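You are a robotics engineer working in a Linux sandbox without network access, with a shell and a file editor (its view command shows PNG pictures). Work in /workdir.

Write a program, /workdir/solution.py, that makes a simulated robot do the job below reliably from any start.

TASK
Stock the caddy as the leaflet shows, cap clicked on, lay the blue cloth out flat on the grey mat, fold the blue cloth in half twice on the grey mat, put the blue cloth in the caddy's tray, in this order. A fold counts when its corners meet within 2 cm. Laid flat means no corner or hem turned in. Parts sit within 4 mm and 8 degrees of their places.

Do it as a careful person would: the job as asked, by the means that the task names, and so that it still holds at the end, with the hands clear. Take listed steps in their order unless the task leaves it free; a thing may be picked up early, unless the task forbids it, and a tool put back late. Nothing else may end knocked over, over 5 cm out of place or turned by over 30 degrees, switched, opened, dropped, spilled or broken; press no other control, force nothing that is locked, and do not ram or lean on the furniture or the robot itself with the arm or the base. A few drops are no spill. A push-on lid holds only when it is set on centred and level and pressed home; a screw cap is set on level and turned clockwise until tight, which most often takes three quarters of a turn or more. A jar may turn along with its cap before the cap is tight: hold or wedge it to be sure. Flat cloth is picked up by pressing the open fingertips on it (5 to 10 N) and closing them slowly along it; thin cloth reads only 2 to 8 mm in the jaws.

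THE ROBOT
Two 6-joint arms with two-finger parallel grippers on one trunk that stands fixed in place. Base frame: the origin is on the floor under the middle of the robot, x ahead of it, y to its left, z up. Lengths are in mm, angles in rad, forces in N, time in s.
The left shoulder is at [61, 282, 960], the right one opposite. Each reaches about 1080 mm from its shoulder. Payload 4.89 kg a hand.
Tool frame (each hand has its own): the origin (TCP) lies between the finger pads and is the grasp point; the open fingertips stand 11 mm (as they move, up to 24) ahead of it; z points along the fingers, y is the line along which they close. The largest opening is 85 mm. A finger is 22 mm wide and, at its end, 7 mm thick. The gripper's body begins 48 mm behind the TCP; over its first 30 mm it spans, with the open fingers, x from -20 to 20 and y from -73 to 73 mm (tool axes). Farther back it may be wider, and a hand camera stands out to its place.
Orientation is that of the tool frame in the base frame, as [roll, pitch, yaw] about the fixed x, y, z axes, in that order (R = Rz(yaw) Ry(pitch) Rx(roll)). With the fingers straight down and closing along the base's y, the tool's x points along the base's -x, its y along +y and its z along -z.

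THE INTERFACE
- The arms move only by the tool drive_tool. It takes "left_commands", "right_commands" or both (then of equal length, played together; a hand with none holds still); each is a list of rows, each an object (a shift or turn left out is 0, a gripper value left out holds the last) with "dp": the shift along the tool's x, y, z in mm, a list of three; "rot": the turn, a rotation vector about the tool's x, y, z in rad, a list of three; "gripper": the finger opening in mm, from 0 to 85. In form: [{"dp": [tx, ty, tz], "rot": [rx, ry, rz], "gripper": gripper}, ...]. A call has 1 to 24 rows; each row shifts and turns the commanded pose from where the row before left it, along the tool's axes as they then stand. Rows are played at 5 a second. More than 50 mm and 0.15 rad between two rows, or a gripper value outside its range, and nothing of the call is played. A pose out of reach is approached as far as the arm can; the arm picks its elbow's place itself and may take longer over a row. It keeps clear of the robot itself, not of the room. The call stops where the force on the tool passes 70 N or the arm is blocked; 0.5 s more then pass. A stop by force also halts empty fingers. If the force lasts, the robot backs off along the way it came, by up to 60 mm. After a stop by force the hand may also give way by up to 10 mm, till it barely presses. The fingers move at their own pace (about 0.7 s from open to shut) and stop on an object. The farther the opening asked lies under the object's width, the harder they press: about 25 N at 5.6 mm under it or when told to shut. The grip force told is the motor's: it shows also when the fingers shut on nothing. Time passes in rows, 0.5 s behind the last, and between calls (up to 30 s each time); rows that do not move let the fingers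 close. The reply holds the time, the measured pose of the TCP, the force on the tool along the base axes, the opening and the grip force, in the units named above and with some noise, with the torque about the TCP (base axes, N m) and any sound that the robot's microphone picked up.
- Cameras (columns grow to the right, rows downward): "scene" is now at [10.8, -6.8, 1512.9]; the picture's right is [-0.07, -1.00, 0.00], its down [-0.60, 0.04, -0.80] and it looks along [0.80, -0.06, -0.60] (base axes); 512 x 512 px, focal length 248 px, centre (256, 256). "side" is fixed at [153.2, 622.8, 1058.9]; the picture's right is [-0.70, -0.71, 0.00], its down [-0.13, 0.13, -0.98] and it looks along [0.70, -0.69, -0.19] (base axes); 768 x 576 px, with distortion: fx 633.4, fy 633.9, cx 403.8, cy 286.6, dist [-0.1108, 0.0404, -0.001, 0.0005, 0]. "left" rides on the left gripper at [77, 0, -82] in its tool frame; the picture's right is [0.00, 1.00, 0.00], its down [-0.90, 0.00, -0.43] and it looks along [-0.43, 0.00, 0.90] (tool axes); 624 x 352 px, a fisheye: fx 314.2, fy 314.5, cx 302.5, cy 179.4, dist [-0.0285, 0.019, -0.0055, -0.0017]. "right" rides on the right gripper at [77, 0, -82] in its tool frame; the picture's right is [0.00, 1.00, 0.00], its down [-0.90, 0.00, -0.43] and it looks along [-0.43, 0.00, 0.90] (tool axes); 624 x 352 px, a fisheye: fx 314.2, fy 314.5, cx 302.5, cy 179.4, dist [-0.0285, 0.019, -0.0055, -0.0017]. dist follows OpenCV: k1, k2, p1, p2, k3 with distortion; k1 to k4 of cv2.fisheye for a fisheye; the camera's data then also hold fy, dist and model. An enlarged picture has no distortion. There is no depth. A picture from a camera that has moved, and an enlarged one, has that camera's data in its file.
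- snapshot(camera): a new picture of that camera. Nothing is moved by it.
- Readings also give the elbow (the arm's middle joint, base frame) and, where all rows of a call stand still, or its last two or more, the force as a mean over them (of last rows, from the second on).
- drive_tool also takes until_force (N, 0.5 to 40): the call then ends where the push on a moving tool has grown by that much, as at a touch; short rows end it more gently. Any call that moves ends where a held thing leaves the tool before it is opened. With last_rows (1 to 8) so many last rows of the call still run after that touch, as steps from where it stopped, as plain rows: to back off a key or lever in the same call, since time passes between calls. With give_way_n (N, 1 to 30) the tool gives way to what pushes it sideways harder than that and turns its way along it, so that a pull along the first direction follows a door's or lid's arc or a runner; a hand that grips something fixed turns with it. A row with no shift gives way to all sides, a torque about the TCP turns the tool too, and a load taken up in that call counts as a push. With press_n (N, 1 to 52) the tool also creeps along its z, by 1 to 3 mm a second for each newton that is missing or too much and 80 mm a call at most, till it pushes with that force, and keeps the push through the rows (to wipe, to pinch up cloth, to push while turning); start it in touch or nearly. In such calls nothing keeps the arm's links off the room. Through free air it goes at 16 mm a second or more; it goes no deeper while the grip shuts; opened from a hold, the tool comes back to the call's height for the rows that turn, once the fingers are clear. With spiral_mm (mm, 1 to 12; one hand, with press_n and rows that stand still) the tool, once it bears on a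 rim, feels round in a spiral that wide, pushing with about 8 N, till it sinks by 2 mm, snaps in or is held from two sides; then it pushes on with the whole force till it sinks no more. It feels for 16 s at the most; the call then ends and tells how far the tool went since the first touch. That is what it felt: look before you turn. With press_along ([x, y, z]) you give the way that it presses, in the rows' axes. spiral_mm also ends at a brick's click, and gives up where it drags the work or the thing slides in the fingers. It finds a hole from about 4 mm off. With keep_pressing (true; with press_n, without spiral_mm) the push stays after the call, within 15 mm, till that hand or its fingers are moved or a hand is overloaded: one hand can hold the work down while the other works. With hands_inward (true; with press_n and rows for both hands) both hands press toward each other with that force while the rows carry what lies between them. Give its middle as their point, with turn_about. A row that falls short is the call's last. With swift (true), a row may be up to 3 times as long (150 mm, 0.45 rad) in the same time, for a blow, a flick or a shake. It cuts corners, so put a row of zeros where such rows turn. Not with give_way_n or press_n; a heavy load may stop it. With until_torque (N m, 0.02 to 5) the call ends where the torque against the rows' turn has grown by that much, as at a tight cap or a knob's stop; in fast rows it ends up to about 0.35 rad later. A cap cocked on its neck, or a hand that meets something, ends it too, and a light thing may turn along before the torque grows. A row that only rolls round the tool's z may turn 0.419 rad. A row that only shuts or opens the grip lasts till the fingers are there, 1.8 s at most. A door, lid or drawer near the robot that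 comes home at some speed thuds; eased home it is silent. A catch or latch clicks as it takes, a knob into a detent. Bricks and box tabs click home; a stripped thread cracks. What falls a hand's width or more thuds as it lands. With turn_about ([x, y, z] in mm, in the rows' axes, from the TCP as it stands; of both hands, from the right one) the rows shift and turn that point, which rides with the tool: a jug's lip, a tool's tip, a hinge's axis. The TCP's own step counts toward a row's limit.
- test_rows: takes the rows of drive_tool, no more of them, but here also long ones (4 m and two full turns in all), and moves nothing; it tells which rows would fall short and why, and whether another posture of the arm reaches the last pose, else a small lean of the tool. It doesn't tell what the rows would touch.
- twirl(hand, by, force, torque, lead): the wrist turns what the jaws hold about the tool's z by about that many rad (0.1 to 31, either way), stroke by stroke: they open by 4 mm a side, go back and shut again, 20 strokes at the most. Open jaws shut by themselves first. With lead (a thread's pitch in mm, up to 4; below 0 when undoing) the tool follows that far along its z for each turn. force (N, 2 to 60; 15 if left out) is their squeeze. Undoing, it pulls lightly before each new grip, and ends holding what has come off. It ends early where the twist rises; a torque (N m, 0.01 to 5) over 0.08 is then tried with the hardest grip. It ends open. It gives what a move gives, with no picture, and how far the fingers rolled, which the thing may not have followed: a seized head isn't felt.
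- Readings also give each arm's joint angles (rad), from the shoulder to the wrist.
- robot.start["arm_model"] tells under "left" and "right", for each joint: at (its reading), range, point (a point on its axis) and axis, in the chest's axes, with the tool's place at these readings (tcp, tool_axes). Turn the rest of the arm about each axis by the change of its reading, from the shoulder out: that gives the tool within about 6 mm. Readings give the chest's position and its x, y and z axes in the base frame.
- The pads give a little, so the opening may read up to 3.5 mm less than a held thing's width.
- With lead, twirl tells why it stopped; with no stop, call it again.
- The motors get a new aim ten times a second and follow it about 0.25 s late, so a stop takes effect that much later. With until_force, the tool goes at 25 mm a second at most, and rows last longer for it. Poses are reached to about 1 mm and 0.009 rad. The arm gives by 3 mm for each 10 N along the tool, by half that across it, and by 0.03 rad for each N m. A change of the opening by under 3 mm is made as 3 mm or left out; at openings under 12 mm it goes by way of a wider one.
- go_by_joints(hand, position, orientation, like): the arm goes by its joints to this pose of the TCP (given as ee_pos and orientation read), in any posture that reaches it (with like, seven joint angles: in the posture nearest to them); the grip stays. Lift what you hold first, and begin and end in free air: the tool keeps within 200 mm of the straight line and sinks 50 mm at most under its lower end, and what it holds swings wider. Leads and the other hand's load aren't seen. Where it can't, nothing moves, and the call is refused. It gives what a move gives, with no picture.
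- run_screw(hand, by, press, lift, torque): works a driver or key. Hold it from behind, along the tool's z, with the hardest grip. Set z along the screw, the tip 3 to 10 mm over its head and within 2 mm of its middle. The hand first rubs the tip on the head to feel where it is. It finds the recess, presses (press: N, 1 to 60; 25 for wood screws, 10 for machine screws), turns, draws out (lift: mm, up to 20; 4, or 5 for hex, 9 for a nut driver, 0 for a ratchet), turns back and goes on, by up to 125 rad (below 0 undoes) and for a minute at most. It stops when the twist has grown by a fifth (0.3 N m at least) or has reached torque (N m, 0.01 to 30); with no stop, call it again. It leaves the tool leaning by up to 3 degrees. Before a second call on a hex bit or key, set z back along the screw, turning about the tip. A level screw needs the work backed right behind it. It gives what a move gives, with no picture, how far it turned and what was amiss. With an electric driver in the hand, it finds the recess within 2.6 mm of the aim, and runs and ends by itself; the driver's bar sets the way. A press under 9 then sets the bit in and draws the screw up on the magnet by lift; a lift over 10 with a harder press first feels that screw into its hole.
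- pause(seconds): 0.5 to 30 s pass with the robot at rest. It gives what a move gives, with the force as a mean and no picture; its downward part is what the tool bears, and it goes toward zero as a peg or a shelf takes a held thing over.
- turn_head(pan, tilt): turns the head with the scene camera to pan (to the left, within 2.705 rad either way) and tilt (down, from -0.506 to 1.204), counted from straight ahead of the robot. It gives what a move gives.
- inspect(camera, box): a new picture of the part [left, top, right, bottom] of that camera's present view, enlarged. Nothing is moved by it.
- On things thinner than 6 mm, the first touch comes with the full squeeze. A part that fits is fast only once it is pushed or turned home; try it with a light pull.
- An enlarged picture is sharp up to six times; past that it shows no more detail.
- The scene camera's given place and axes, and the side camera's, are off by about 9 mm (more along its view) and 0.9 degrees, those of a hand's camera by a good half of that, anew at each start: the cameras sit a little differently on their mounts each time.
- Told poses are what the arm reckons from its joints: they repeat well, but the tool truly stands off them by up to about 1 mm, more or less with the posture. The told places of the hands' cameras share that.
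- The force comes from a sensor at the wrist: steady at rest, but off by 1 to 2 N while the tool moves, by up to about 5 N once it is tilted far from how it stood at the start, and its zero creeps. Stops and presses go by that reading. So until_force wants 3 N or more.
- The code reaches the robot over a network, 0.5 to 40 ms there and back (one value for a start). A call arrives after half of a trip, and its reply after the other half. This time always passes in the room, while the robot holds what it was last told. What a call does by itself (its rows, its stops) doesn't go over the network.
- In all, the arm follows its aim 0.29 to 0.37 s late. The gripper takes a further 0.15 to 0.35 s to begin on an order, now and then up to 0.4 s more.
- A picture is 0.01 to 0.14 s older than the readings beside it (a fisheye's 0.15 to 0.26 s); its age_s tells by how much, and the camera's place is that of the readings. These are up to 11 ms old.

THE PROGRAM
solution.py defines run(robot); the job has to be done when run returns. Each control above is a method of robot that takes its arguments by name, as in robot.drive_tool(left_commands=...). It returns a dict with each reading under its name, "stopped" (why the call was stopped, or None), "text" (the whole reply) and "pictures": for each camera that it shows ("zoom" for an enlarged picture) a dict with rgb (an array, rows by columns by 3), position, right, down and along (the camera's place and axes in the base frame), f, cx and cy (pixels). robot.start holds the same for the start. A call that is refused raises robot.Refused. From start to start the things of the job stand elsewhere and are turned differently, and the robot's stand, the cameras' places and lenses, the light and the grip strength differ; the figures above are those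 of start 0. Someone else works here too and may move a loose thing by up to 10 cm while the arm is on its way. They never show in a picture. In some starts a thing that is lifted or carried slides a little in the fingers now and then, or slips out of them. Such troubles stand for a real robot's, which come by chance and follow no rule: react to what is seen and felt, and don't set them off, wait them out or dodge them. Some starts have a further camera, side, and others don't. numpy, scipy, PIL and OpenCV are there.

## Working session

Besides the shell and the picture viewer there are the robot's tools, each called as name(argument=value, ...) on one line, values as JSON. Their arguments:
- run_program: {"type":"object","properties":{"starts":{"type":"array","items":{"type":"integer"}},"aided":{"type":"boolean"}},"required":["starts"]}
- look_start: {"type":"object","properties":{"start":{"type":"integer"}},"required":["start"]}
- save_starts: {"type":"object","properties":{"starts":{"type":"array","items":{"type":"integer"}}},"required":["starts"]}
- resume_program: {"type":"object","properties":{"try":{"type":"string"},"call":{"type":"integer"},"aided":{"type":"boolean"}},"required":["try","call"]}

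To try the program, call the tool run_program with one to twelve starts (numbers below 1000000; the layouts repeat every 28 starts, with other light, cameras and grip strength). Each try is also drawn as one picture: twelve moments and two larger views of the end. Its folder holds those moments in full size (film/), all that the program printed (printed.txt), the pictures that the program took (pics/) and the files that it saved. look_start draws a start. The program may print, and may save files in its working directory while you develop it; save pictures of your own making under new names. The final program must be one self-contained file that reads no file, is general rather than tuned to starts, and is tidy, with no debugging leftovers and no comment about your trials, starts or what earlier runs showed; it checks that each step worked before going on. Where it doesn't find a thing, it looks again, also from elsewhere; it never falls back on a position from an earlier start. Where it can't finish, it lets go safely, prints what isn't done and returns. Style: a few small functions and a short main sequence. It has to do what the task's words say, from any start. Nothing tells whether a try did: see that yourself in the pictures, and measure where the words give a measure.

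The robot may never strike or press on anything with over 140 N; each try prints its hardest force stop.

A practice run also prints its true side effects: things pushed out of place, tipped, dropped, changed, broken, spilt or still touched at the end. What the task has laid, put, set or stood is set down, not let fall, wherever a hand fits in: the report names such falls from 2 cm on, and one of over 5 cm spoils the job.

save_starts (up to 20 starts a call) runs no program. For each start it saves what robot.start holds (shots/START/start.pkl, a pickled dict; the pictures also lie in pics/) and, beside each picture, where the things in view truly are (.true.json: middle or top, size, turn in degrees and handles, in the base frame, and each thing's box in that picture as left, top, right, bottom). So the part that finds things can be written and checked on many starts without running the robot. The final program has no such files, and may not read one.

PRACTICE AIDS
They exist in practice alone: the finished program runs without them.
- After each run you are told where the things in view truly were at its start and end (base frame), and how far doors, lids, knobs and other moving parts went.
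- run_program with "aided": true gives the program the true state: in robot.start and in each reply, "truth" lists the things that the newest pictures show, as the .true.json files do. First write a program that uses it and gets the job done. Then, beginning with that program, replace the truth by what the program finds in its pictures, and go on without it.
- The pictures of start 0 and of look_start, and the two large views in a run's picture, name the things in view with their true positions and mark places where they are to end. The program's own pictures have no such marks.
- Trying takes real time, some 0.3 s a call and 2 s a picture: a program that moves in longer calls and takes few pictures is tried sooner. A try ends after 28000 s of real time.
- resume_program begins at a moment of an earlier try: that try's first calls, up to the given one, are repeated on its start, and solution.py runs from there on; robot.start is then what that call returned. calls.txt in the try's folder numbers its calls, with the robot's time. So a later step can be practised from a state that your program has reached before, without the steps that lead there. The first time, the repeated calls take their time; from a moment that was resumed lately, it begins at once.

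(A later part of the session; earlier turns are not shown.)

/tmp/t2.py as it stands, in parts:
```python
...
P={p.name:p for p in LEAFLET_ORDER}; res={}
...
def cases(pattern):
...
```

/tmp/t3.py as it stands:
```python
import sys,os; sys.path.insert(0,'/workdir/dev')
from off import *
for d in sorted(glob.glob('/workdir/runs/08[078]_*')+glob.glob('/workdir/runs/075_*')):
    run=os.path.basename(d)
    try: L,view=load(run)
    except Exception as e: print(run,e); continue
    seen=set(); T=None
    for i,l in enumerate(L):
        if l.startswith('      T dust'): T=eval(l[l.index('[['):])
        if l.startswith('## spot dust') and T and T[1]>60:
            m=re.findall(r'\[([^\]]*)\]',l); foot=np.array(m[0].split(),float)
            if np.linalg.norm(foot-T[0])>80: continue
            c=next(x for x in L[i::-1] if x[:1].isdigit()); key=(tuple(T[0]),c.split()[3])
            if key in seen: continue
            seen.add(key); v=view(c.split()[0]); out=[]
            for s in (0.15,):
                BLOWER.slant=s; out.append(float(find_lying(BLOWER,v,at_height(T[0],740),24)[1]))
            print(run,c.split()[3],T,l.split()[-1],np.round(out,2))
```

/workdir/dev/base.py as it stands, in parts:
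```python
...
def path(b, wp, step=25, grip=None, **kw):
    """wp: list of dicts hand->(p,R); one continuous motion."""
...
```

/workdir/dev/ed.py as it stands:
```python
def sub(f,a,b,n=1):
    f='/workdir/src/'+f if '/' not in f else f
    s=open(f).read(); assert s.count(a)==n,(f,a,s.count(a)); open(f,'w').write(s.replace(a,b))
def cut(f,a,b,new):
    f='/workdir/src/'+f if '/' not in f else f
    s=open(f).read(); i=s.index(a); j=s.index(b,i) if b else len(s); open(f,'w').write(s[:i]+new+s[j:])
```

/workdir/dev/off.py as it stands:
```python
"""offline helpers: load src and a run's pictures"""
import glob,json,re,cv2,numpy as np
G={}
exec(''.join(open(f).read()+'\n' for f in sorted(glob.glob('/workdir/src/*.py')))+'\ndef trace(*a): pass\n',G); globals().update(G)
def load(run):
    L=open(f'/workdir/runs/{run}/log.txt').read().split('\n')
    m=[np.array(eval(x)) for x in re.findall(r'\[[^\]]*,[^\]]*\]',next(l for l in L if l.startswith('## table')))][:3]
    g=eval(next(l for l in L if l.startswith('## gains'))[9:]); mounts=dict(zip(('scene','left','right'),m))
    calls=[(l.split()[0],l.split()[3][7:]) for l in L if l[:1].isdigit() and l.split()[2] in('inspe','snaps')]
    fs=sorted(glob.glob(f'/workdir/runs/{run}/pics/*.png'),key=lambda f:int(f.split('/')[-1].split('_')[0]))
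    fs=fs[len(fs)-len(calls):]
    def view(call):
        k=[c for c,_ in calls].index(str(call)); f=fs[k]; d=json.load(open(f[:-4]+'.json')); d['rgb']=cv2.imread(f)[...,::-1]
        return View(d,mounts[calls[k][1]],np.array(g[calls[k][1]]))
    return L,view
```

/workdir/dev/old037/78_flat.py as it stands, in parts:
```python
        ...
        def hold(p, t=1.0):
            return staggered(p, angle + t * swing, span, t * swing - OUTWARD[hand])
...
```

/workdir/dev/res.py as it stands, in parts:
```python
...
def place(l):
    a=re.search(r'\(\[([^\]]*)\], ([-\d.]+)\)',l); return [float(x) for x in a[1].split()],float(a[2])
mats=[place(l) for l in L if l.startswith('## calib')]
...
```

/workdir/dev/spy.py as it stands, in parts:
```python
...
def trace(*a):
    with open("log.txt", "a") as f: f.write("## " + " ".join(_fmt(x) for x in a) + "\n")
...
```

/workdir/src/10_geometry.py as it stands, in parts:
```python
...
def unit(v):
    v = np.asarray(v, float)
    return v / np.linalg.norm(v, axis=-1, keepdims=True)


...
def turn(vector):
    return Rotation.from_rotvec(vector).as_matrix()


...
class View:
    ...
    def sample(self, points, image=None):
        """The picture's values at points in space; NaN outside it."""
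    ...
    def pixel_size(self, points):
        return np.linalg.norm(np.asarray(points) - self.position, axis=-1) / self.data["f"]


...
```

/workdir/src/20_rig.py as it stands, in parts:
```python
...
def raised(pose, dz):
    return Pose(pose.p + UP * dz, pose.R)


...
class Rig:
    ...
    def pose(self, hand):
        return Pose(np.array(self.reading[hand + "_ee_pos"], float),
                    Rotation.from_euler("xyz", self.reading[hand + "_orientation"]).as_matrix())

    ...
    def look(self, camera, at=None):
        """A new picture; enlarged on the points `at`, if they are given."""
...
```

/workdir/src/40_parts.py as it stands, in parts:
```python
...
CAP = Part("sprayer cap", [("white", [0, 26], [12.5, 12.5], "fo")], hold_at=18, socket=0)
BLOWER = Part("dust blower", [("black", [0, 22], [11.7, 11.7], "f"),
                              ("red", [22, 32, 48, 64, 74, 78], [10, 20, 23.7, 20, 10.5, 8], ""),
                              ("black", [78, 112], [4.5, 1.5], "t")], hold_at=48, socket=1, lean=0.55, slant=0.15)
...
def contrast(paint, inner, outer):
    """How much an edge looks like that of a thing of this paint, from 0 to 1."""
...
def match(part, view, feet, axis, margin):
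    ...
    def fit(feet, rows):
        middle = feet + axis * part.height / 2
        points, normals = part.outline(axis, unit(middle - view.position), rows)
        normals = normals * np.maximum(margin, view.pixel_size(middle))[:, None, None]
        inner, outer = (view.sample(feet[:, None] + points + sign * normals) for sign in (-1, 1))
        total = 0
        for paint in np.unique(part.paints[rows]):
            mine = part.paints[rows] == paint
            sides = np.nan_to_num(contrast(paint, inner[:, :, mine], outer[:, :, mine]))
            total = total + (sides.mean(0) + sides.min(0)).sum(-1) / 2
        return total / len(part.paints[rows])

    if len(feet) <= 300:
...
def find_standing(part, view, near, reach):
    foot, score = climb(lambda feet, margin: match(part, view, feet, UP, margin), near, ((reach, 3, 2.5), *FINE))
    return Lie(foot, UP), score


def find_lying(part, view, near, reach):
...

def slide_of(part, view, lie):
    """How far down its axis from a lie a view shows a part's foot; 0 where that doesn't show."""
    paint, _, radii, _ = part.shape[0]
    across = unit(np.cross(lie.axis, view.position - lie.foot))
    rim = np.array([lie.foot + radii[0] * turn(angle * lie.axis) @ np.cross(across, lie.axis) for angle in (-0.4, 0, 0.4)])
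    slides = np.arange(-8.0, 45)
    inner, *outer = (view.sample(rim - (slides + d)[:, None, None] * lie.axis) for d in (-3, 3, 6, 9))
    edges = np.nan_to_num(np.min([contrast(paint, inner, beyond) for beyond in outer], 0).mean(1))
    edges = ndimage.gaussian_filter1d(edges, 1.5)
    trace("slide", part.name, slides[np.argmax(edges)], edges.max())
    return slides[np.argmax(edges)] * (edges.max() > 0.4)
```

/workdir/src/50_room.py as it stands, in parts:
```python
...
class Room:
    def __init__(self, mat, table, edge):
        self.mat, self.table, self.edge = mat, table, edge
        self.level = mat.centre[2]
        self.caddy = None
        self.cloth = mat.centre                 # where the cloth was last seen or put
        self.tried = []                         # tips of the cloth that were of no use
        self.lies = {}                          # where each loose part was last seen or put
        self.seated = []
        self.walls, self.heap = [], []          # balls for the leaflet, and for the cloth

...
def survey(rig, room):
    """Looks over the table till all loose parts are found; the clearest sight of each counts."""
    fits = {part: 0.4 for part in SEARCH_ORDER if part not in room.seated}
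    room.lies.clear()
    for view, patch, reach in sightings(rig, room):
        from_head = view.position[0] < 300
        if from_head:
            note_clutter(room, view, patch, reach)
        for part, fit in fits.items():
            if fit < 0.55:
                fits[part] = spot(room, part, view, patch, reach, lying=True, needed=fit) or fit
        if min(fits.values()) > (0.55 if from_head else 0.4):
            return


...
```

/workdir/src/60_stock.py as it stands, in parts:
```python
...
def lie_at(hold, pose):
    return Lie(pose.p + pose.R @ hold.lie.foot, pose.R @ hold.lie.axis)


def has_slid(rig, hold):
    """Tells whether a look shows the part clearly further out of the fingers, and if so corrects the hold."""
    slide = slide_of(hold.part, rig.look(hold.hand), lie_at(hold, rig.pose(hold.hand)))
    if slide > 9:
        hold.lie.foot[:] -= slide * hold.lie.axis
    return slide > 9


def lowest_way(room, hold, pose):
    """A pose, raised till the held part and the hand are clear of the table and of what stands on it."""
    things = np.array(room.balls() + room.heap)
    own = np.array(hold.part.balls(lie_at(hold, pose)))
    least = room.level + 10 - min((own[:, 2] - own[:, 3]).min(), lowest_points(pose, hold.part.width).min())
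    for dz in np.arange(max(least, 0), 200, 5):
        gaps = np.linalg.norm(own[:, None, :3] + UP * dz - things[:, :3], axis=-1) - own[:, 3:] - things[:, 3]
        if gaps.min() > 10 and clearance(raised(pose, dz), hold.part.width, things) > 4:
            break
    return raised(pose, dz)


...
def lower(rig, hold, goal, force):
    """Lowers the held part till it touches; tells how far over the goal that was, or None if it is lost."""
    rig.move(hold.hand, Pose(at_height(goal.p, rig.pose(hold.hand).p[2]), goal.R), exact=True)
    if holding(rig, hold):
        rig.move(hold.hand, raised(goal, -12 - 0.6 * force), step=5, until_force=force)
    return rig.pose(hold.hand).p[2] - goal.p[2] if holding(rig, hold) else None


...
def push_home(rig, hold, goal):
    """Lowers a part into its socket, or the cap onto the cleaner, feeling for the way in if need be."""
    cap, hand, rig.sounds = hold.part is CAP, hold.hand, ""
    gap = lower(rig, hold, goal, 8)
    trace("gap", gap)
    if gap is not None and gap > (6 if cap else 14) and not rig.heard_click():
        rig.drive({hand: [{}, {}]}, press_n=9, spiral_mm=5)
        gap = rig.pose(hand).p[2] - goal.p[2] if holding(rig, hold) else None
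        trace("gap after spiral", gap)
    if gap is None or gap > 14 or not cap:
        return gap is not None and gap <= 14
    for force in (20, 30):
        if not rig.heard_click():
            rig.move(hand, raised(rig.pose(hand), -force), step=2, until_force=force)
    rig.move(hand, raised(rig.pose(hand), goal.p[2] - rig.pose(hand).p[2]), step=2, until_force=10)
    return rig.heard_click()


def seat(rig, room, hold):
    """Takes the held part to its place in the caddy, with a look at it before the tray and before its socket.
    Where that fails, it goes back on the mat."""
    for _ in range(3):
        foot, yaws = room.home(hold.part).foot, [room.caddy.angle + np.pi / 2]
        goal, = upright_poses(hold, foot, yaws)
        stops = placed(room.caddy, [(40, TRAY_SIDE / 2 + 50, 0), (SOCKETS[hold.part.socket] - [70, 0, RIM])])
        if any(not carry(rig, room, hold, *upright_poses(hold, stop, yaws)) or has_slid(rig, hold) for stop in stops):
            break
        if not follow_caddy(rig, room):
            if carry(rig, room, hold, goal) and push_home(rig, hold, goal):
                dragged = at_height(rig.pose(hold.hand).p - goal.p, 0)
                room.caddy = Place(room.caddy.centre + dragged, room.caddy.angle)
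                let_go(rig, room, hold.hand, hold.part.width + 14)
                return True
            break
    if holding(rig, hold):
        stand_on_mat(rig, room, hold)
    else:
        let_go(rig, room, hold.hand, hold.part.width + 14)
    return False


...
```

View /tmp/a.png

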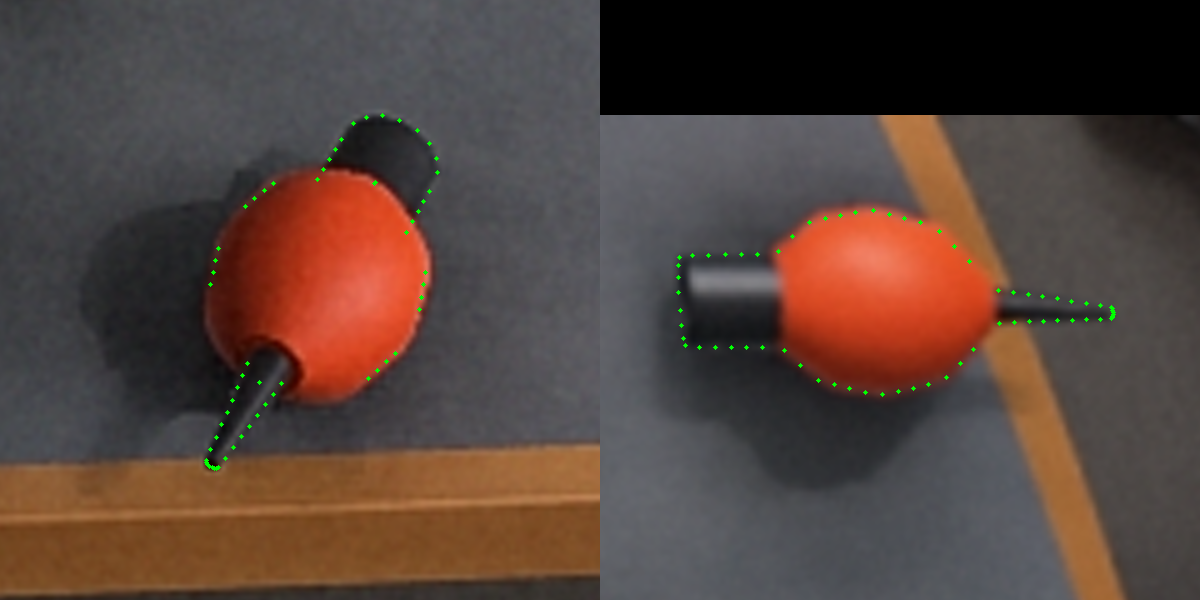

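```bash
cd /workdir; ls dev; python3 - <<'E'
import sys; sys.path.insert(0,'dev')
from ed import *
sub('src/40_parts.py','''        total = 0
        for paint in np.unique(part.paints[rows]):
            mine = part.paints[rows] == paint
            sides = np.nan_to_num(contrast(paint, inner[:, :, mine], outer[:, :, mine]))
            total = total + (sides.mean(0) + sides.min(0)).sum(-1) / 2
        return total / len(part.paints[rows])
''','''        total, weights = 0, np.where(part.paints[rows] == "red", 2.5, 1)
        for paint in np.unique(part.paints[rows]):
            mine = part.paints[rows] == paint
            sides = np.nan_to_num(contrast(paint, inner[:, :, mine], outer[:, :, mine]))
            total = total + (sides.mean(0) + sides.min(0)) @ weights[mine] / 2
        return total / weights.sum()
''')
E
python3 /tmp/t3.py
cat > /tmp/t5.py <<'E'
import sys,os; sys.path.insert(0,'/workdir/dev')
from off import *
# false candidates for the blower in the hand views of 400 and 404
for run,calls in (('088_start400',(361,363,366,368,372,377)),):
    L,view=load(run)
    for c in calls:
        try: v=view(c)
        except ValueError: continue
        for dy in (400,0,-400):
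            near=np.array([866,-50+dy,740.]); a=find_standing(BLOWER,v,near,270); b=find_lying(BLOWER,v,near,270)
            print(c,dy,a[0].foot.round(),round(a[1],2),b[0].foot.round(),round(b[1],2))
E
python3 /tmp/t5.py
```

```text
arms.py
at.py
base.py
brief.sh
build.sh
casts.py
cl.py
ed.py
edge.py
f1.py
f1b.py
folds.py
gaps.py
hv.py
last.py
lips.py
mont.py
mounts010.pkl
off.py
old028
old036
old037
old040
old048
old055
old063
old071
old075
pics.py
replay.py
res.py
slides.py
spy.py
st.py
sum.py
tc.py
unr.py
075_start101 camera=right [[736.0, -95.0, 764.0], 82] 0.082 [0.27]
075_start101 camera=scene [[736.0, -95.0, 764.0], 82] 0.514 [0.77]
075_start104 camera=scene [[760.0, 22.0, 764.0], 82] 0.477 [0.73]
075_start104 camera=left [[760.0, 22.0, 764.0], 82] 0.816 [0.89]
080_start112 camera=scene [[859.0, 80.0, 764.0], 82] 0.305 [0.38]
080_start112 camera=left [[859.0, 80.0, 764.0], 82] 0.434 [0.49]
080_start117 camera=scene [[720.0, -197.0, 764.0], 82] 0.773 [0.83]
080_start117 camera=right [[720.0, -197.0, 764.0], 82] 0.737 [0.84]
080_start120 camera=scene [[746.0, -78.0, 764.0], 82] 0.746 [0.92]
080_start120 camera=right [[746.0, -78.0, 764.0], 82] 0.810 [0.9]
080_start121 
087_start121 camera=scene [[807.0, 179.0, 764.0], 82] 0.304 [0.5]
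087_start121 camera=left [[807.0, 179.0, 764.0], 82] 0.604 [0.57]
088_start106 camera=scene [[735.0, 15.0, 764.0], 82] 0.358 [0.58]
088_start106 camera=right [[735.0, 15.0, 764.0], 82] 0.399 [0.46]
088_start106 camera=scene [[701.0, -37.0, 764.0], 82] 0.401 [0.59]
088_start106 camera=right [[701.0, -37.0, 764.0], 82] 0.427 [0.69]
088_start115 camera=scene [[758.0, 47.0, 764.0], 82] 0.626 [0.72]
088_start115 camera=right [[758.0, 47.0, 764.0], 82] 0.833 [0.84]
088_start115 camera=scene [[796.0, -240.0, 764.0], 82] 0.760 [0.69]
088_start115 camera=right [[796.0, -240.0, 764.0], 82] 0.833 [0.88]
088_start400 camera=scene [[654.0, -146.0, 764.0], 82] 0.617 [0.78]
088_start400 camera=right [[654.0, -146.0, 764.0], 82] 0.454 [0.84]
088_start400 camera=scene [[612.0, -109.0, 764.0], 82] 0.401 [0.63]
088_start400 camera=right [[612.0, -109.0, 764.0], 82] 0.850 [0.91]
088_start400 camera=scene [[648.0, -86.0, 764.0], 82] 0.343 [0.48]
088_start400 camera=right [[648.0, -86.0, 764.0], 82] 0.303 [0.37]
088_start404 camera=scene [[747.0, -227.0, 764.0], 82] 0.711 [0.81]
088_start404 camera=right [[747.0, -227.0, 764.0], 82] 0.850 [0.91]
361 400 [1131.  160.  740.] 0.11 [786. 184. 757.] 0.13
361 0 [1131.  160.  740.] 0.11 [1079.  181.  757.] 0.34
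361 -400 [ 592. -724.  740.] 0.0 [ 539. -721.  757.] 0.0
363 400 [592.  76. 740.] 0.0 [539.  79. 757.] 0.0
363 0 [1134. -178.  740.] 0.07 [1120. -283.  757.] 0.08
363 -400 [ 777. -657.  740.] 0.09 [ 738. -245.  757.] 0.13
366 400 [782. 368. 740.] 0.0 [1125.  149.  757.] 0.12
366 0 [660. -62. 740.] 0.22 [ 644. -132.  757.] 0.35
366 -400 [1134. -195.  740.] 0.02 [1124. -281.  757.] 0.11
368 400 [863. 216. 740.] 0.06 [1092.  303.  757.] 0.13
368 0 [665. -50. 740.] 0.22 [ 640. -132.  757.] 0.39
368 -400 [ 592. -724.  740.] 0.0 [ 539. -721.  757.] 0.0
372 400 [776. 430. 740.] 0.03 [592. 575. 757.] 0.14
372 0 [668. -73. 740.] 0.14 [1161.   -9.  757.] 0.17
372 -400 [ 774. -212.  740.] 0.06 [ 728. -255.  757.] 0.11
377 400 [1118.   81.  740.] 0.02 [801. 245. 757.] 0.09
377 0 [ 661. -120.  740.] 0.16 [ 697. -110.  757.] 0.35
377 -400 [1134. -699.  740.] 0.08 [1117. -255.  757.] 0.13
```

```bash
cd /workdir; python3 - <<'E'
import sys; sys.path.insert(0,'dev')
from ed import *
sub('src/40_parts.py','''        total, weights = 0, np.where(part.paints[rows] == "red", 2.5, 1)
''','''        total = 0
''')
sub('src/40_parts.py','''(sides.mean(0) + sides.min(0)) @ weights[mine] / 2
        return total / weights.sum()
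''','''(sides.mean(0) + sides.min(0)).sum(-1) / 2
        return total / len(part.paints[rows])
''')
sub('src/40_parts.py','''        normals = normals * np.maximum(margin, view.pixel_size(middle))[:, None, None]
''','''        bleeding = np.where(part.paints[rows] == "red", 1.5, 0)[:, None]
        normals = normals * (np.maximum(margin, view.pixel_size(middle))[:, None, None] + bleeding)
''')
E
python3 /tmp/t3.py | awk '{print $(NF-1), $NF}' | tr '\n' ';'; python3 /tmp/t5.py; cat dev/st.py | head -50
```

```text
0.082 [0.36];0.514 [0.88];0.477 [0.78];0.816 [0.88];0.305 [0.4];0.434 [0.62];0.773 [0.83];0.737 [0.8];0.746 [0.98];0.810 [0.87];080_start121  080_start121;0.304 [0.48];0.604 [0.72];0.358 [0.6];0.399 [0.48];0.401 [0.63];0.427 [0.65];0.626 [0.77];0.833 [0.87];0.760 [0.9];0.833 [0.92];0.617 [0.86];0.454 [0.83];0.401 [0.65];0.850 [0.91];0.343 [0.57];0.303 [0.41];0.711 [0.9];0.850 [0.93];361 400 [1137.  160.  740.] 0.21 [1083.  180.  757.] 0.4
361 0 [774. 193. 740.] 0.1 [1079.  181.  757.] 0.41
361 -400 [ 592. -724.  740.] 0.0 [ 539. -721.  757.] 0.0
363 400 [592.  76. 740.] 0.0 [539.  79. 757.] 0.0
363 0 [1134. -178.  740.] 0.11 [1120. -283.  757.] 0.12
363 -400 [ 777. -657.  740.] 0.14 [ 819. -723.  757.] 0.18
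366 400 [782. 368. 740.] 0.01 [1159.  640.  757.] 0.38
366 0 [661. -58. 740.] 0.25 [ 697. -105.  757.] 0.45
366 -400 [1135. -196.  740.] 0.03 [1125. -272.  757.] 0.18
368 400 [851. 271. 740.] 0.14 [1155.  351.  757.] 0.11
368 0 [663. -57. 740.] 0.25 [ 699. -106.  757.] 0.62
368 -400 [ 592. -724.  740.] 0.0 [ 539. -721.  757.] 0.0
372 400 [776. 430. 740.] 0.05 [581. 529. 757.] 0.14
372 0 [1079. -108.  740.] 0.15 [1170.  -66.  757.] 0.24
372 -400 [ 774. -212.  740.] 0.1 [ 728. -255.  757.] 0.17
377 400 [1121.   83.  740.] 0.03 [801. 245. 757.] 0.13
377 0 [ 660. -119.  740.] 0.12 [ 697. -112.  757.] 0.33
377 -400 [1134. -699.  740.] 0.12 [1117. -255.  757.] 0.2
"""python3 dev/st.py N run... : the first N head views of the cloth after the heap, per run"""
import cv2,glob,json,sys,re,numpy as np
N=int(sys.argv[1]); rows=[]; W,H=(400,270) if N>3 else (560,380)
for r in sys.argv[2:]:
    fs=[f for f in sorted(glob.glob(f'/workdir/runs/{r}/pics/*zoom.png')) if json.load(open(f[:-4]+'.json'))['position'][2]>1400][2:]
    ims=[]
    for f in fs[:N]:
        im=cv2.imread(f); h,w=im.shape[:2]; b=(im[...,0].astype(int)-im[...,2]>50); b=cv2.morphologyEx(b.astype(np.uint8),cv2.MORPH_OPEN,np.ones((9,9)))
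        n,lab,st,_=cv2.connectedComponentsWithStats(b); x,y,ww,hh,_=st[1+np.argmax(st[1:,4])]
        im=im[max(0,y-15):y+hh+15,max(0,x-15):x+ww+15]; s=min(W/im.shape[1],H/im.shape[0]); im=cv2.resize(im,None,fx=s,fy=s,interpolation=cv2.INTER_AREA)
        c=np.zeros((H,W,3),np.uint8); c[:im.shape[0],:im.shape[1]]=im[:H,:W]; cv2.putText(c,r[4:]+' '+f.split('/')[-1][:3],(5,15),0,0.5,(0,255,255),1); ims.append(c)
    rows+=ims+[np.zeros((H,W,3),np.uint8)]*(N-len(ims))
C=4 if N!=3 and N!=5 else N
while len(rows)%C: rows.append(rows[0]*0)
cv2.imwrite('/tmp/a.png',np.vstack([np.hstack(rows[i:i+C]) for i in range(0,len(rows),C)]))
```

```bash
cd /workdir; cat > /tmp/t6.py <<'E'
import sys,os; sys.path.insert(0,'/workdir/dev')
from off import *
E=[]
for d in sorted(glob.glob('/workdir/runs/08[78]_*')):
    run=os.path.basename(d); L,view=load(run); seen=set(); T=None
    for i,l in enumerate(L):
        if l.startswith('      T dust'): T=eval(l[l.index('[['):])
        if l.startswith('## spot dust') and T and T[1]<2:
            m=re.findall(r'\[([^\]]*)\]',l); foot=np.array(m[0].split(),float)
            if np.linalg.norm((foot-T[0])[:2])>10: continue
            c=next(x for x in L[i::-1] if x[:1].isdigit()); key=(tuple(T[0]),c.split()[3])
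            if key in seen or 'inspe' not in c or 'scene' in c: continue
            seen.add(key); v=view(c.split()[0]); lie,s=find_standing(BLOWER,v,foot,12)
            E.append([*(foot-T[0])[:2],float(l.split()[-1]),*(lie.foot-T[0])[:2],s])
E=np.array(E); print(len(E),E.mean(0).round(2),E.std(0).round(2),abs(E).max(0).round(2),E.min(0).round(2))
E
python3 /tmp/t6.py
```

```text
46 [-0.48  0.58  0.73 -0.31  0.55  0.74] [0.7  0.79 0.03 0.77 1.42 0.05] [1.66 1.74 0.77 1.91 5.2  0.78] [-1.66 -1.27  0.66 -1.91 -5.2   0.51]
```

```bash
cd /workdir; python3 - <<'E'
import sys; sys.path.insert(0,'dev')
from ed import *
sub('src/40_parts.py','''        bleeding = np.where(part.paints[rows] == "red", 1.5, 0)[:, None]
''','''        bleeding = np.where(part.paints[rows] == "red", 1.5 * (axis[2] < 0.9), 0)[:, None]
''')
sub('src/50_room.py','(0.55 if from_head else 0.4)','(0.55 if from_head else 0.45)')
cut('src/40_parts.py','def slide_of',None,'''def shows_at(part, view, lie):
    """Tells whether a view from the side shows both ends of the part's lowest piece where a lie has them."""
    paint, heights, radii, _ = part.shape[0]
    across = unit(np.cross(lie.axis, view.position - lie.foot))
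    front = np.array([turn(angle * lie.axis) @ np.cross(across, lie.axis) for angle in (-0.4, 0, 0.4)])
    shifts = np.arange(-14.0, 15)
    for end, out in ((0, -1), (-1, 1)):
        rims = lie.foot + radii[end] * front + (heights[end] + out * shifts)[:, None, None] * lie.axis
        inner, outer = (view.sample(rims + d * out * lie.axis) for d in (-2.5, 2.5))
        edges = ndimage.gaussian_filter1d(np.nan_to_num(contrast(paint, inner, outer)).mean(1), 1.5)
        trace("slide", part.name, shifts[np.argmax(edges)], edges.max())
        if edges[abs(shifts) <= 5].max() < max(0.15, 0.8 * edges.max()):
            return False
    return True
''')
cut('src/60_stock.py','def has_slid','def lowest_way','''def has_slid(rig, room, hold):
    """Tells whether a look shows the part shifted in the fingers; it is then taken to hang well lower.
    The white cap doesn't show against the tray, and a part is taken anew twice at the most."""
    if hold.part is CAP or room.slid.count(hold.part) > 1:
        return False
    if shows_at(hold.part, rig.look(hold.hand), lie_at(hold, rig.pose(hold.hand))):
        return False
    room.slid.append(hold.part)
    hold.lie.foot[:] -= 25 * hold.lie.axis
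    return True


''')
sub('src/60_stock.py','has_slid(rig, hold) for','has_slid(rig, room, hold) for')
sub('src/60_stock.py','raised(goal, -12 - 0.6 * force)','raised(goal, -40)')
sub('src/50_room.py','''        self.seated = []
''','''        self.seated, self.slid = [], []         # parts that are in place, and those that slid in the fingers
''')
E
cat > /tmp/t7.py <<'E'
exec(open('/tmp/t2.py').read().split("if __name__")[0])
n=0
for pat in ('087_*','088_*'):
    for run,held,k,v,lie,true,tilt in cases(pat):
        if held=='sprayer cap': continue
        ok=shows_at(P[held],v,lie); n+=1
        if not ok or np.linalg.norm(true)>4: print(run,held,k,ok,true.round(),tilt)
print(n)
E
python3 /tmp/t7.py; python3 /tmp/t6.py; cat dev/build.sh; grep -n "def drive" -B2 -A3 src/20_rig.py | head -5
```

```text
087_start266 screen cleaner 2 False [ -0.   7. -21.] 2
088_start120 screen cleaner 1 False [  0.   4. -20.] 2
088_start120 lens brush 1 True [-1.  5. -8.] 1
088_start120 lens brush 2 True [-1.  4. -9.] 1
088_start266 lens brush 1 False [-0. -2. -9.] 0
088_start404 swab tube 1 False [ -1.  11. -16.] 4
088_start404 swab tube 2 False [ -0.  20. -14.] 19
156
46 [-0.48  0.58  0.73 -0.48  0.58  0.73] [0.7  0.79 0.03 0.7  0.79 0.03] [1.66 1.74 0.77 1.66 1.74 0.77] [-1.66 -1.27  0.66 -1.66 -1.27  0.66]
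#!/bin/bash
# usage: build.sh main.py
cd /workdir; : > solution.py
for f in src/*.py dev/spy.py "$@"; do cat $f >> solution.py; printf "\n\n" >> solution.py; done
python3 -c "import ast;ast.parse(open('solution.py').read())"; wc -l solution.py
73-        return any(word in self.sounds for word in ("snap", "click"))
74-
75:    def drive(self, rows, **options):
76-        """Plays rows, given for each hand; tells whether they ran to their end."""
77-        count = len(next(iter(rows.values())))
```

```bash
cd /workdir; python3 - <<'E'
import sys; sys.path.insert(0,'dev')
from ed import *
sub('src/60_stock.py','''    if gap is None or gap > 14 or not cap:
        return gap is not None and gap <= 14
''','''    inside = gap is not None and abs(gap) <= 14
    if not (inside and cap):
        return inside
''')
E
bash dev/build.sh
```

```text
1888 solution.py
```

run_program(starts=[106,115,400,404,120,266,406,407,408,409,410,411], aided=true)

```text
start 106: the program ran to its end; ended at 960 s after 504 calls; force stops 0; side effects: none; picture: runs/089_start106/film.png
truly, at the start (base frame, mm): screen cleaner middle [1030.0, 191.0, 786.0], turned -51.0 degrees; dust blower middle [931.0, 260.0, 796.0], turned -96.0 degrees; lens brush middle [831.0, 207.0, 787.0], turned -124.0 degrees; swab tube middle [914.0, 354.0, 781.0], turned -109.0 degrees; sprayer cap middle [952.0, 182.0, 753.0], turned -122.0 degrees; blue cloth middle [756.0, 256.0, 757.0], its own corners [[801.0, 354.0, 741.0], [755.0, 279.0, 741.0], [644.0, 172.0, 741.0], [820.0, 243.0, 741.0]], 21% lying open; grey mat top [825.0, -50.0, 740.0], turned -90.0 degrees; caddy's tray top [775.0, -372.0, 744.0], turned -90.0 degrees; screen care caddy middle [800.0, -372.0, 753.0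], turned -90.0 degrees
truly, at the end (base frame, mm): screen cleaner middle [907.0, -290.0, 790.0], turned -51.0 degrees; dust blower middle [908.0, -353.0, 800.0], turned -96.0 degrees; lens brush middle [907.0, -409.0, 791.0], turned -125.0 degrees; swab tube middle [908.0, -459.0, 785.0], turned -108.0 degrees; sprayer cap middle [907.0, -290.0, 829.0], turned -122.0 degrees; blue cloth middle [772.0, -375.0, 748.0], its own corners [[839.0, -297.0, 750.0], [838.0, -301.0, 751.0], [843.0, -303.0, 754.0], [839.0, -306.0, 747.0]], 26% lying open; grey mat top [825.0, -50.0, 740.0], turned -90.0 degrees; caddy's tray top [774.0, -372.0, 744.0], turned -90.0 degrees; screen care caddy middle [799.0, -372.0, 753.0], turned -90.0 degrees

start 115: the program ran to its end; ended at 951 s after 485 calls; force stops 0; side effects: none; picture: runs/089_start115/film.png
truly, at the start (base frame, mm): screen cleaner middle [1017.0, 274.0, 786.0], turned -91.0 degrees; dust blower middle [879.0, 230.0, 796.0], turned -98.0 degrees; lens brush middle [944.0, 190.0, 787.0], turned -130.0 degrees; swab tube middle [958.0, 297.0, 781.0], turned -54.0 degrees; sprayer cap middle [826.0, 161.0, 753.0], turned -88.0 degrees; blue cloth middle [756.0, 256.0, 757.0], its own corners [[801.0, 354.0, 741.0], [755.0, 279.0, 741.0], [644.0, 172.0, 741.0], [820.0, 243.0, 741.0]], 21% lying open; grey mat top [825.0, -50.0, 740.0], turned -90.0 degrees; caddy's tray top [775.0, -372.0, 744.0], turned -90.0 degrees; screen care caddy middle [800.0, -372.0, 753.0], turned -90.0 degrees
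truly, at the end (base frame, mm): screen cleaner middle [908.0, -291.0, 790.0], turned -57.0 degrees; dust blower middle [909.0, -352.0, 800.0], turned -98.0 degrees; lens brush middle [908.0, -409.0, 791.0], turned -106.0 degrees; swab tube middle [908.0, -459.0, 785.0], turned -55.0 degrees; sprayer cap middle [908.0, -291.0, 829.0], turned -87.0 degrees; blue cloth middle [774.0, -377.0, 748.0], its own corners [[843.0, -306.0, 745.0], [840.0, -304.0, 753.0], [841.0, -300.0, 749.0], [836.0, -299.0, 745.0]], 26% lying open; grey mat top [825.0, -50.0, 740.0], turned -90.0 degrees; caddy's tray top [775.0, -372.0, 744.0], turned -90.0 degrees; screen care caddy middle [800.0, -372.0, 753.0], turned -90.0 degrees

start 400: the program ran to its end; ended at 908 s after 461 calls; force stops 0; side effects: none; picture: runs/089_start400/film.png
truly, at the start (base frame, mm): screen cleaner middle [841.0, 284.0, 786.0], turned -52.0 degrees; dust blower middle [947.0, 229.0, 796.0], turned -85.0 degrees; lens brush middle [868.0, 213.0, 787.0], turned -62.0 degrees; swab tube middle [917.0, 282.0, 781.0], turned -92.0 degrees; sprayer cap middle [823.0, 184.0, 753.0], turned -79.0 degrees; blue cloth middle [756.0, 256.0, 757.0], its own corners [[801.0, 354.0, 741.0], [755.0, 279.0, 741.0], [644.0, 172.0, 741.0], [820.0, 243.0, 741.0]], 21% lying open; grey mat top [825.0, -50.0, 740.0], turned -90.0 degrees; caddy's tray top [775.0, -372.0, 744.0], turned -90.0 degrees; screen care caddy middle [800.0, -372.0, 753.0], turned -90.0 degrees
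truly, at the end (base frame, mm): screen cleaner middle [908.0, -290.0, 790.0], turned -52.0 degrees; dust blower middle [908.0, -353.0, 800.0], turned -54.0 degrees; lens brush middle [908.0, -410.0, 791.0], turned -61.0 degrees; swab tube middle [908.0, -459.0, 785.0], turned -92.0 degrees; sprayer cap middle [908.0, -290.0, 829.0], turned -78.0 degrees; blue cloth middle [771.0, -371.0, 748.0], its own corners [[843.0, -300.0, 750.0], [843.0, -299.0, 748.0], [843.0, -296.0, 747.0], [839.0, -304.0, 745.0]], 26% lying open; grey mat top [825.0, -50.0, 740.0], turned -90.0 degrees; caddy's tray top [775.0, -372.0, 744.0], turned -90.0 degrees; screen care caddy middle [800.0, -372.0, 753.0], turned -90.0 degrees

start 404: the program ran to its end; ended at 513 s after 279 calls; force stops 0; side effects: none; picture: runs/089_start404/film.png
truly, at the start (base frame, mm): screen cleaner middle [1013.0, 310.0, 786.0], turned -97.0 degrees; dust blower middle [940.0, 214.0, 796.0], turned -97.0 degrees; lens brush middle [869.0, 226.0, 787.0], turned -82.0 degrees; swab tube middle [901.0, 284.0, 781.0], turned -70.0 degrees; sprayer cap middle [840.0, 173.0, 753.0], turned -73.0 degrees; blue cloth middle [756.0, 256.0, 757.0], its own corners [[801.0, 354.0, 741.0], [755.0, 279.0, 741.0], [644.0, 172.0, 741.0], [820.0, 243.0, 741.0]], 21% lying open; grey mat top [825.0, -50.0, 740.0], turned -90.0 degrees; caddy's tray top [775.0, -372.0, 744.0], turned -90.0 degrees; screen care caddy middle [800.0, -372.0, 753.0], turned -90.0 degrees
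truly, at the end (base frame, mm): screen cleaner middle [910.0, -290.0, 790.0], turned -97.0 degrees; dust blower middle [909.0, -353.0, 800.0], turned -113.0 degrees; lens brush middle [909.0, -409.0, 791.0], turned -83.0 degrees; swab tube middle [901.0, 284.0, 781.0], turned -70.0 degrees; sprayer cap middle [910.0, -290.0, 829.0], turned -60.0 degrees; blue cloth middle [756.0, 256.0, 757.0], its own corners [[801.0, 354.0, 741.0], [755.0, 279.0, 741.0], [644.0, 172.0, 741.0], [820.0, 243.0, 741.0]], 21% lying open; grey mat top [825.0, -50.0, 740.0], turned -90.0 degrees; caddy's tray top [775.0, -372.0, 744.0], turned -90.0 degrees; screen care caddy middle [800.0, -372.0, 753.0], turned -90.0 degrees
Stopped: the lens brush is not in its place. Not done: stocking the caddy; laying out, folding and stowing the cloth; the last check of the parts

start 120: the program ran to its end; ended at 1041 s after 531 calls; force stops 0; side effects: none; picture: runs/089_start120/film.png
truly, at the start (base frame, mm): screen cleaner middle [841.0, 284.0, 786.0], turned -52.0 degrees; dust blower middle [947.0, 229.0, 796.0], turned -85.0 degrees; lens brush middle [868.0, 213.0, 787.0], turned -62.0 degrees; swab tube middle [917.0, 282.0, 781.0], turned -92.0 degrees; sprayer cap middle [823.0, 184.0, 753.0], turned -79.0 degrees; blue cloth middle [756.0, 256.0, 757.0], its own corners [[801.0, 354.0, 741.0], [755.0, 279.0, 741.0], [644.0, 172.0, 741.0], [820.0, 243.0, 741.0]], 21% lying open; grey mat top [825.0, -50.0, 740.0], turned -90.0 degrees; caddy's tray top [775.0, -372.0, 744.0], turned -90.0 degrees; screen care caddy middle [800.0, -372.0, 753.0], turned -90.0 degrees
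truly, at the end (base frame, mm): screen cleaner middle [908.0, -290.0, 790.0], turned -55.0 degrees; dust blower middle [907.0, -353.0, 800.0], turned -49.0 degrees; lens brush middle [907.0, -410.0, 791.0], turned -10.0 degrees; swab tube middle [908.0, -458.0, 785.0], turned -92.0 degrees; sprayer cap middle [908.0, -290.0, 829.0], turned -77.0 degrees; blue cloth middle [773.0, -374.0, 748.0], its own corners [[844.0, -302.0, 749.0], [840.0, -300.0, 748.0], [841.0, -297.0, 746.0], [840.0, -307.0, 745.0]], 25% lying open; grey mat top [825.0, -50.0, 740.0], turned -90.0 degrees; caddy's tray top [774.0, -372.0, 744.0], turned -90.0 degrees; screen care caddy middle [799.0, -372.0, 753.0], turned -90.0 degrees

start 266: the program ran to its end; ended at 918 s after 467 calls; force stops 0; side effects: none; picture: runs/089_start266/film.png
truly, at the start (base frame, mm): screen cleaner middle [869.0, 309.0, 786.0], turned -97.0 degrees; dust blower middle [936.0, 276.0, 796.0], turned -93.0 degrees; lens brush middle [999.0, 180.0, 787.0], turned -64.0 degrees; swab tube middle [906.0, 386.0, 781.0], turned -90.0 degrees; sprayer cap middle [836.0, 210.0, 753.0], turned -71.0 degrees; blue cloth middle [756.0, 256.0, 757.0], its own corners [[801.0, 354.0, 741.0], [755.0, 279.0, 741.0], [644.0, 172.0, 741.0], [820.0, 243.0, 741.0]], 21% lying open; grey mat top [825.0, -50.0, 740.0], turned -90.0 degrees; caddy's tray top [775.0, -372.0, 744.0], turned -90.0 degrees; screen care caddy middle [800.0, -372.0, 753.0], turned -90.0 degrees
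truly, at the end (base frame, mm): screen cleaner middle [909.0, -292.0, 790.0], turned -101.0 degrees; dust blower middle [909.0, -352.0, 800.0], turned -93.0 degrees; lens brush middle [908.0, -409.0, 791.0], turned -64.0 degrees; swab tube middle [908.0, -458.0, 785.0], turned -79.0 degrees; sprayer cap middle [909.0, -292.0, 829.0], turned -72.0 degrees; blue cloth middle [775.0, -379.0, 748.0], its own corners [[849.0, -315.0, 745.0], [845.0, -311.0, 755.0], [849.0, -308.0, 745.0], [845.0, -308.0, 745.0]], 26% lying open; grey mat top [825.0, -50.0, 740.0], turned -90.0 degrees; caddy's tray top [775.0, -372.0, 744.0], turned -90.0 degrees; screen care caddy middle [800.0, -372.0, 753.0], turned -90.0 degrees

start 406: the program ran to its end; ended at 865 s after 451 calls; force stops 0; side effects: none; picture: runs/089_start406/film.png
truly, at the start (base frame, mm): screen cleaner middle [869.0, 309.0, 786.0], turned -97.0 degrees; dust blower middle [936.0, 276.0, 796.0], turned -93.0 degrees; lens brush middle [999.0, 181.0, 787.0], turned -64.0 degrees; swab tube middle [906.0, 386.0, 781.0], turned -89.0 degrees; sprayer cap middle [836.0, 211.0, 753.0], turned -71.0 degrees; blue cloth middle [756.0, 257.0, 757.0], its own corners [[800.0, 354.0, 741.0], [754.0, 279.0, 741.0], [644.0, 172.0, 741.0], [820.0, 243.0, 741.0]], 21% lying open; grey mat top [825.0, -50.0, 740.0], turned -90.0 degrees; caddy's tray top [775.0, -372.0, 744.0], turned -90.0 degrees
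truly, at the end (base frame, mm): screen cleaner middle [907.0, -291.0, 790.0], turned -98.0 degrees; dust blower middle [909.0, -353.0, 800.0], turned -94.0 degrees; lens brush middle [908.0, -409.0, 791.0], turned -63.0 degrees; swab tube middle [909.0, -458.0, 785.0], turned -89.0 degrees; sprayer cap middle [907.0, -291.0, 829.0], turned -72.0 degrees; blue cloth middle [771.0, -373.0, 748.0], its own corners [[842.0, -304.0, 745.0], [836.0, -296.0, 755.0], [837.0, -294.0, 750.0], [833.0, -300.0, 748.0]], 26% lying open; grey mat top [825.0, -50.0, 740.0], turned -90.0 degrees; caddy's tray top [775.0, -372.0, 744.0], turned -90.0 degrees; screen care caddy middle [800.0, -372.0, 753.0], turned -90.0 degrees

start 407: the program ran to its end; ended at 835 s after 440 calls; force stops 0; side effects: none; picture: runs/089_start407/film.png
truly, at the start (base frame, mm): screen cleaner middle [866.0, 301.0, 786.0], turned -108.0 degrees; dust blower middle [1015.0, 248.0, 796.0], turned -104.0 degrees; lens brush middle [935.0, 163.0, 787.0], turned -90.0 degrees; swab tube middle [852.0, 244.0, 781.0], turned -81.0 degrees; sprayer cap middle [862.0, 166.0, 753.0], turned -72.0 degrees; blue cloth middle [756.0, 256.0, 757.0], its own corners [[801.0, 354.0, 741.0], [755.0, 279.0, 741.0], [644.0, 172.0, 741.0], [820.0, 243.0, 741.0]], 21% lying open; grey mat top [825.0, -50.0, 740.0], turned -90.0 degrees; caddy's tray top [775.0, -372.0, 744.0], turned -90.0 degrees; screen care caddy middle [800.0, -372.0, 753.0], turned -90.0 degrees
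truly, at the end (base frame, mm): screen cleaner middle [911.0, -291.0, 790.0], turned -108.0 degrees; dust blower middle [910.0, -353.0, 800.0], turned -88.0 degrees; lens brush middle [910.0, -409.0, 791.0], turned -90.0 degrees; swab tube middle [910.0, -459.0, 785.0], turned -81.0 degrees; sprayer cap middle [911.0, -291.0, 829.0], turned -73.0 degrees; blue cloth middle [775.0, -378.0, 748.0], its own corners [[847.0, -309.0, 745.0], [843.0, -307.0, 753.0], [846.0, -305.0, 750.0], [841.0, -305.0, 748.0]], 25% lying open; grey mat top [825.0, -50.0, 740.0], turned -90.0 degrees; caddy's tray top [776.0, -372.0, 744.0], turned -90.0 degrees; screen care caddy middle [801.0, -372.0, 753.0], turned -90.0 degrees

start 408: the program ran to its end; ended at 851 s after 454 calls; force stops 0; side effects: none; picture: runs/089_start408/film.png
truly, at the start (base frame, mm): screen cleaner middle [837.0, 293.0, 786.0], turned -98.0 degrees; dust blower middle [898.0, 281.0, 796.0], turned -104.0 degrees; lens brush middle [944.0, 192.0, 787.0], turned -86.0 degrees; swab tube middle [871.0, 369.0, 781.0], turned -53.0 degrees; sprayer cap middle [862.0, 179.0, 753.0], turned -121.0 degrees; blue cloth middle [756.0, 256.0, 757.0], its own corners [[801.0, 354.0, 741.0], [755.0, 279.0, 741.0], [644.0, 172.0, 741.0], [820.0, 243.0, 741.0]], 21% lying open; grey mat top [825.0, -50.0, 740.0], turned -90.0 degrees; caddy's tray top [775.0, -372.0, 744.0], turned -90.0 degrees; screen care caddy middle [800.0, -372.0, 753.0], turned -90.0 degrees
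truly, at the end (base frame, mm): screen cleaner middle [907.0, -291.0, 790.0], turned -97.0 degrees; dust blower middle [909.0, -353.0, 800.0], turned -104.0 degrees; lens brush middle [908.0, -409.0, 791.0], turned -86.0 degrees; swab tube middle [908.0, -458.0, 785.0], turned -53.0 degrees; sprayer cap middle [907.0, -291.0, 829.0], turned -121.0 degrees; blue cloth middle [772.0, -379.0, 748.0], its own corners [[847.0, -314.0, 745.0], [837.0, -305.0, 754.0], [837.0, -301.0, 750.0], [833.0, -304.0, 748.0]], 26% lying open; grey mat top [825.0, -50.0, 740.0], turned -90.0 degrees; caddy's tray top [775.0, -372.0, 744.0], turned -90.0 degrees; screen care caddy middle [800.0, -372.0, 753.0], turned -90.0 degrees

start 409: the program ran to its end; ended at 1139 s after 565 calls; force stops 0; side effects: none; picture: runs/089_start409/film.png
truly, at the start (base frame, mm): screen cleaner middle [840.0, 335.0, 786.0], turned -57.0 degrees; dust blower middle [1006.0, 187.0, 796.0], turned -88.0 degrees; lens brush middle [917.0, 214.0, 787.0], turned -105.0 degrees; swab tube middle [864.0, 236.0, 781.0], turned -101.0 degrees; sprayer cap middle [919.0, 164.0, 753.0], turned -65.0 degrees; blue cloth middle [756.0, 256.0, 757.0], its own corners [[801.0, 354.0, 741.0], [755.0, 279.0, 741.0], [644.0, 172.0, 741.0], [820.0, 243.0, 741.0]], 21% lying open; grey mat top [825.0, -50.0, 740.0], turned -90.0 degrees; caddy's tray top [775.0, -372.0, 744.0], turned -90.0 degrees; screen care caddy middle [800.0, -372.0, 753.0], turned -90.0 degrees
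truly, at the end (base frame, mm): screen cleaner middle [909.0, -290.0, 790.0], turned -57.0 degrees; dust blower middle [909.0, -353.0, 800.0], turned -88.0 degrees; lens brush middle [910.0, -409.0, 791.0], turned -105.0 degrees; swab tube middle [909.0, -459.0, 785.0], turned -101.0 degrees; sprayer cap middle [909.0, -290.0, 829.0], turned -65.0 degrees; blue cloth middle [838.0, -3.0, 744.0], its own corners [[741.0, 171.0, 741.0], [697.0, -110.0, 757.0], [937.0, -172.0, 741.0], [866.0, 109.0, 742.0]], 76% lying open; grey mat top [825.0, -50.0, 740.0], turned -90.0 degrees; caddy's tray top [775.0, -372.0, 744.0], turned -90.0 degrees; screen care caddy middle [800.0, -372.0, 753.0], turned -90.0 degrees
Stopped: the cloth doesn't lie flat. Not done: laying out, folding and stowing the cloth; the last check of the parts

start 410: the program ran to its end; ended at 538 s after 299 calls; force stops 0; side effects: none; picture: runs/089_start410/film.png
truly, at the start (base frame, mm): screen cleaner middle [859.0, 222.0, 786.0], turned -96.0 degrees; dust blower middle [921.0, 229.0, 796.0], turned -101.0 degrees; lens brush middle [947.0, 171.0, 787.0], turned -90.0 degrees; swab tube middle [908.0, 359.0, 781.0], turned -111.0 degrees; sprayer cap middle [907.0, 167.0, 753.0], turned -87.0 degrees; blue cloth middle [756.0, 256.0, 757.0], its own corners [[801.0, 354.0, 741.0], [755.0, 279.0, 741.0], [644.0, 172.0, 741.0], [820.0, 243.0, 741.0]], 21% lying open; grey mat top [825.0, -50.0, 740.0], turned -90.0 degrees; caddy's tray top [775.0, -372.0, 744.0], turned -90.0 degrees; screen care caddy middle [800.0, -372.0, 753.0], turned -90.0 degrees
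truly, at the end (base frame, mm): screen cleaner middle [910.0, -289.0, 790.0], turned -94.0 degrees; dust blower middle [909.0, -353.0, 800.0], turned -165.0 degrees; lens brush middle [909.0, -408.0, 791.0], turned -90.0 degrees; swab tube middle [908.0, 359.0, 781.0], turned -111.0 degrees; sprayer cap middle [910.0, -289.0, 829.0], turned -86.0 degrees; blue cloth middle [756.0, 256.0, 757.0], its own corners [[801.0, 354.0, 741.0], [755.0, 279.0, 741.0], [644.0, 172.0, 741.0], [820.0, 243.0, 741.0]], 21% lying open; grey mat top [825.0, -50.0, 740.0], turned -90.0 degrees; caddy's tray top [775.0, -372.0, 744.0], turned -90.0 degrees; screen care caddy middle [800.0, -372.0, 753.0], turned -90.0 degrees
Stopped: the lens brush is not in its place. Not done: stocking the caddy; laying out, folding and stowing the cloth; the last check of the parts

start 411: the program ran to its end; ended at 2431 s after 1171 calls; force stops 0; side effects: none; picture: runs/089_start411/film.png
truly, at the start (base frame, mm): screen cleaner middle [900.0, 293.0, 786.0], turned -76.0 degrees; dust blower middle [890.0, 230.0, 796.0], turned -88.0 degrees; lens brush middle [943.0, 202.0, 787.0], turned -98.0 degrees; swab tube middle [1033.0, 336.0, 781.0], turned -85.0 degrees; sprayer cap middle [810.0, 174.0, 753.0], turned -78.0 degrees; blue cloth middle [756.0, 256.0, 757.0], its own corners [[801.0, 354.0, 741.0], [755.0, 279.0, 741.0], [644.0, 172.0, 741.0], [820.0, 243.0, 741.0]], 21% lying open; grey mat top [825.0, -50.0, 740.0], turned -90.0 degrees; caddy's tray top [775.0, -372.0, 744.0], turned -90.0 degrees
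truly, at the end (base frame, mm): screen cleaner middle [907.0, -290.0, 790.0], turned -78.0 degrees; dust blower middle [907.0, -353.0, 800.0], turned -88.0 degrees; lens brush middle [907.0, -409.0, 791.0], turned -99.0 degrees; swab tube middle [908.0, -459.0, 785.0], turned -85.0 degrees; sprayer cap middle [907.0, -290.0, 829.0], turned -76.0 degrees; blue cloth middle [781.0, -35.0, 744.0], its own corners [[925.0, -174.0, 741.0], [888.0, 77.0, 741.0], [645.0, 98.0, 743.0], [704.0, -43.0, 741.0]], 79% lying open; grey mat top [825.0, -50.0, 740.0], turned -90.0 degrees; caddy's tray top [774.0, -372.0, 744.0], turned -90.0 degrees; screen care caddy middle [799.0, -372.0, 753.0], turned -90.0 degrees
Stopped: the cloth doesn't lie flat. Not done: laying out, folding and stowing the cloth; the last check of the parts
```

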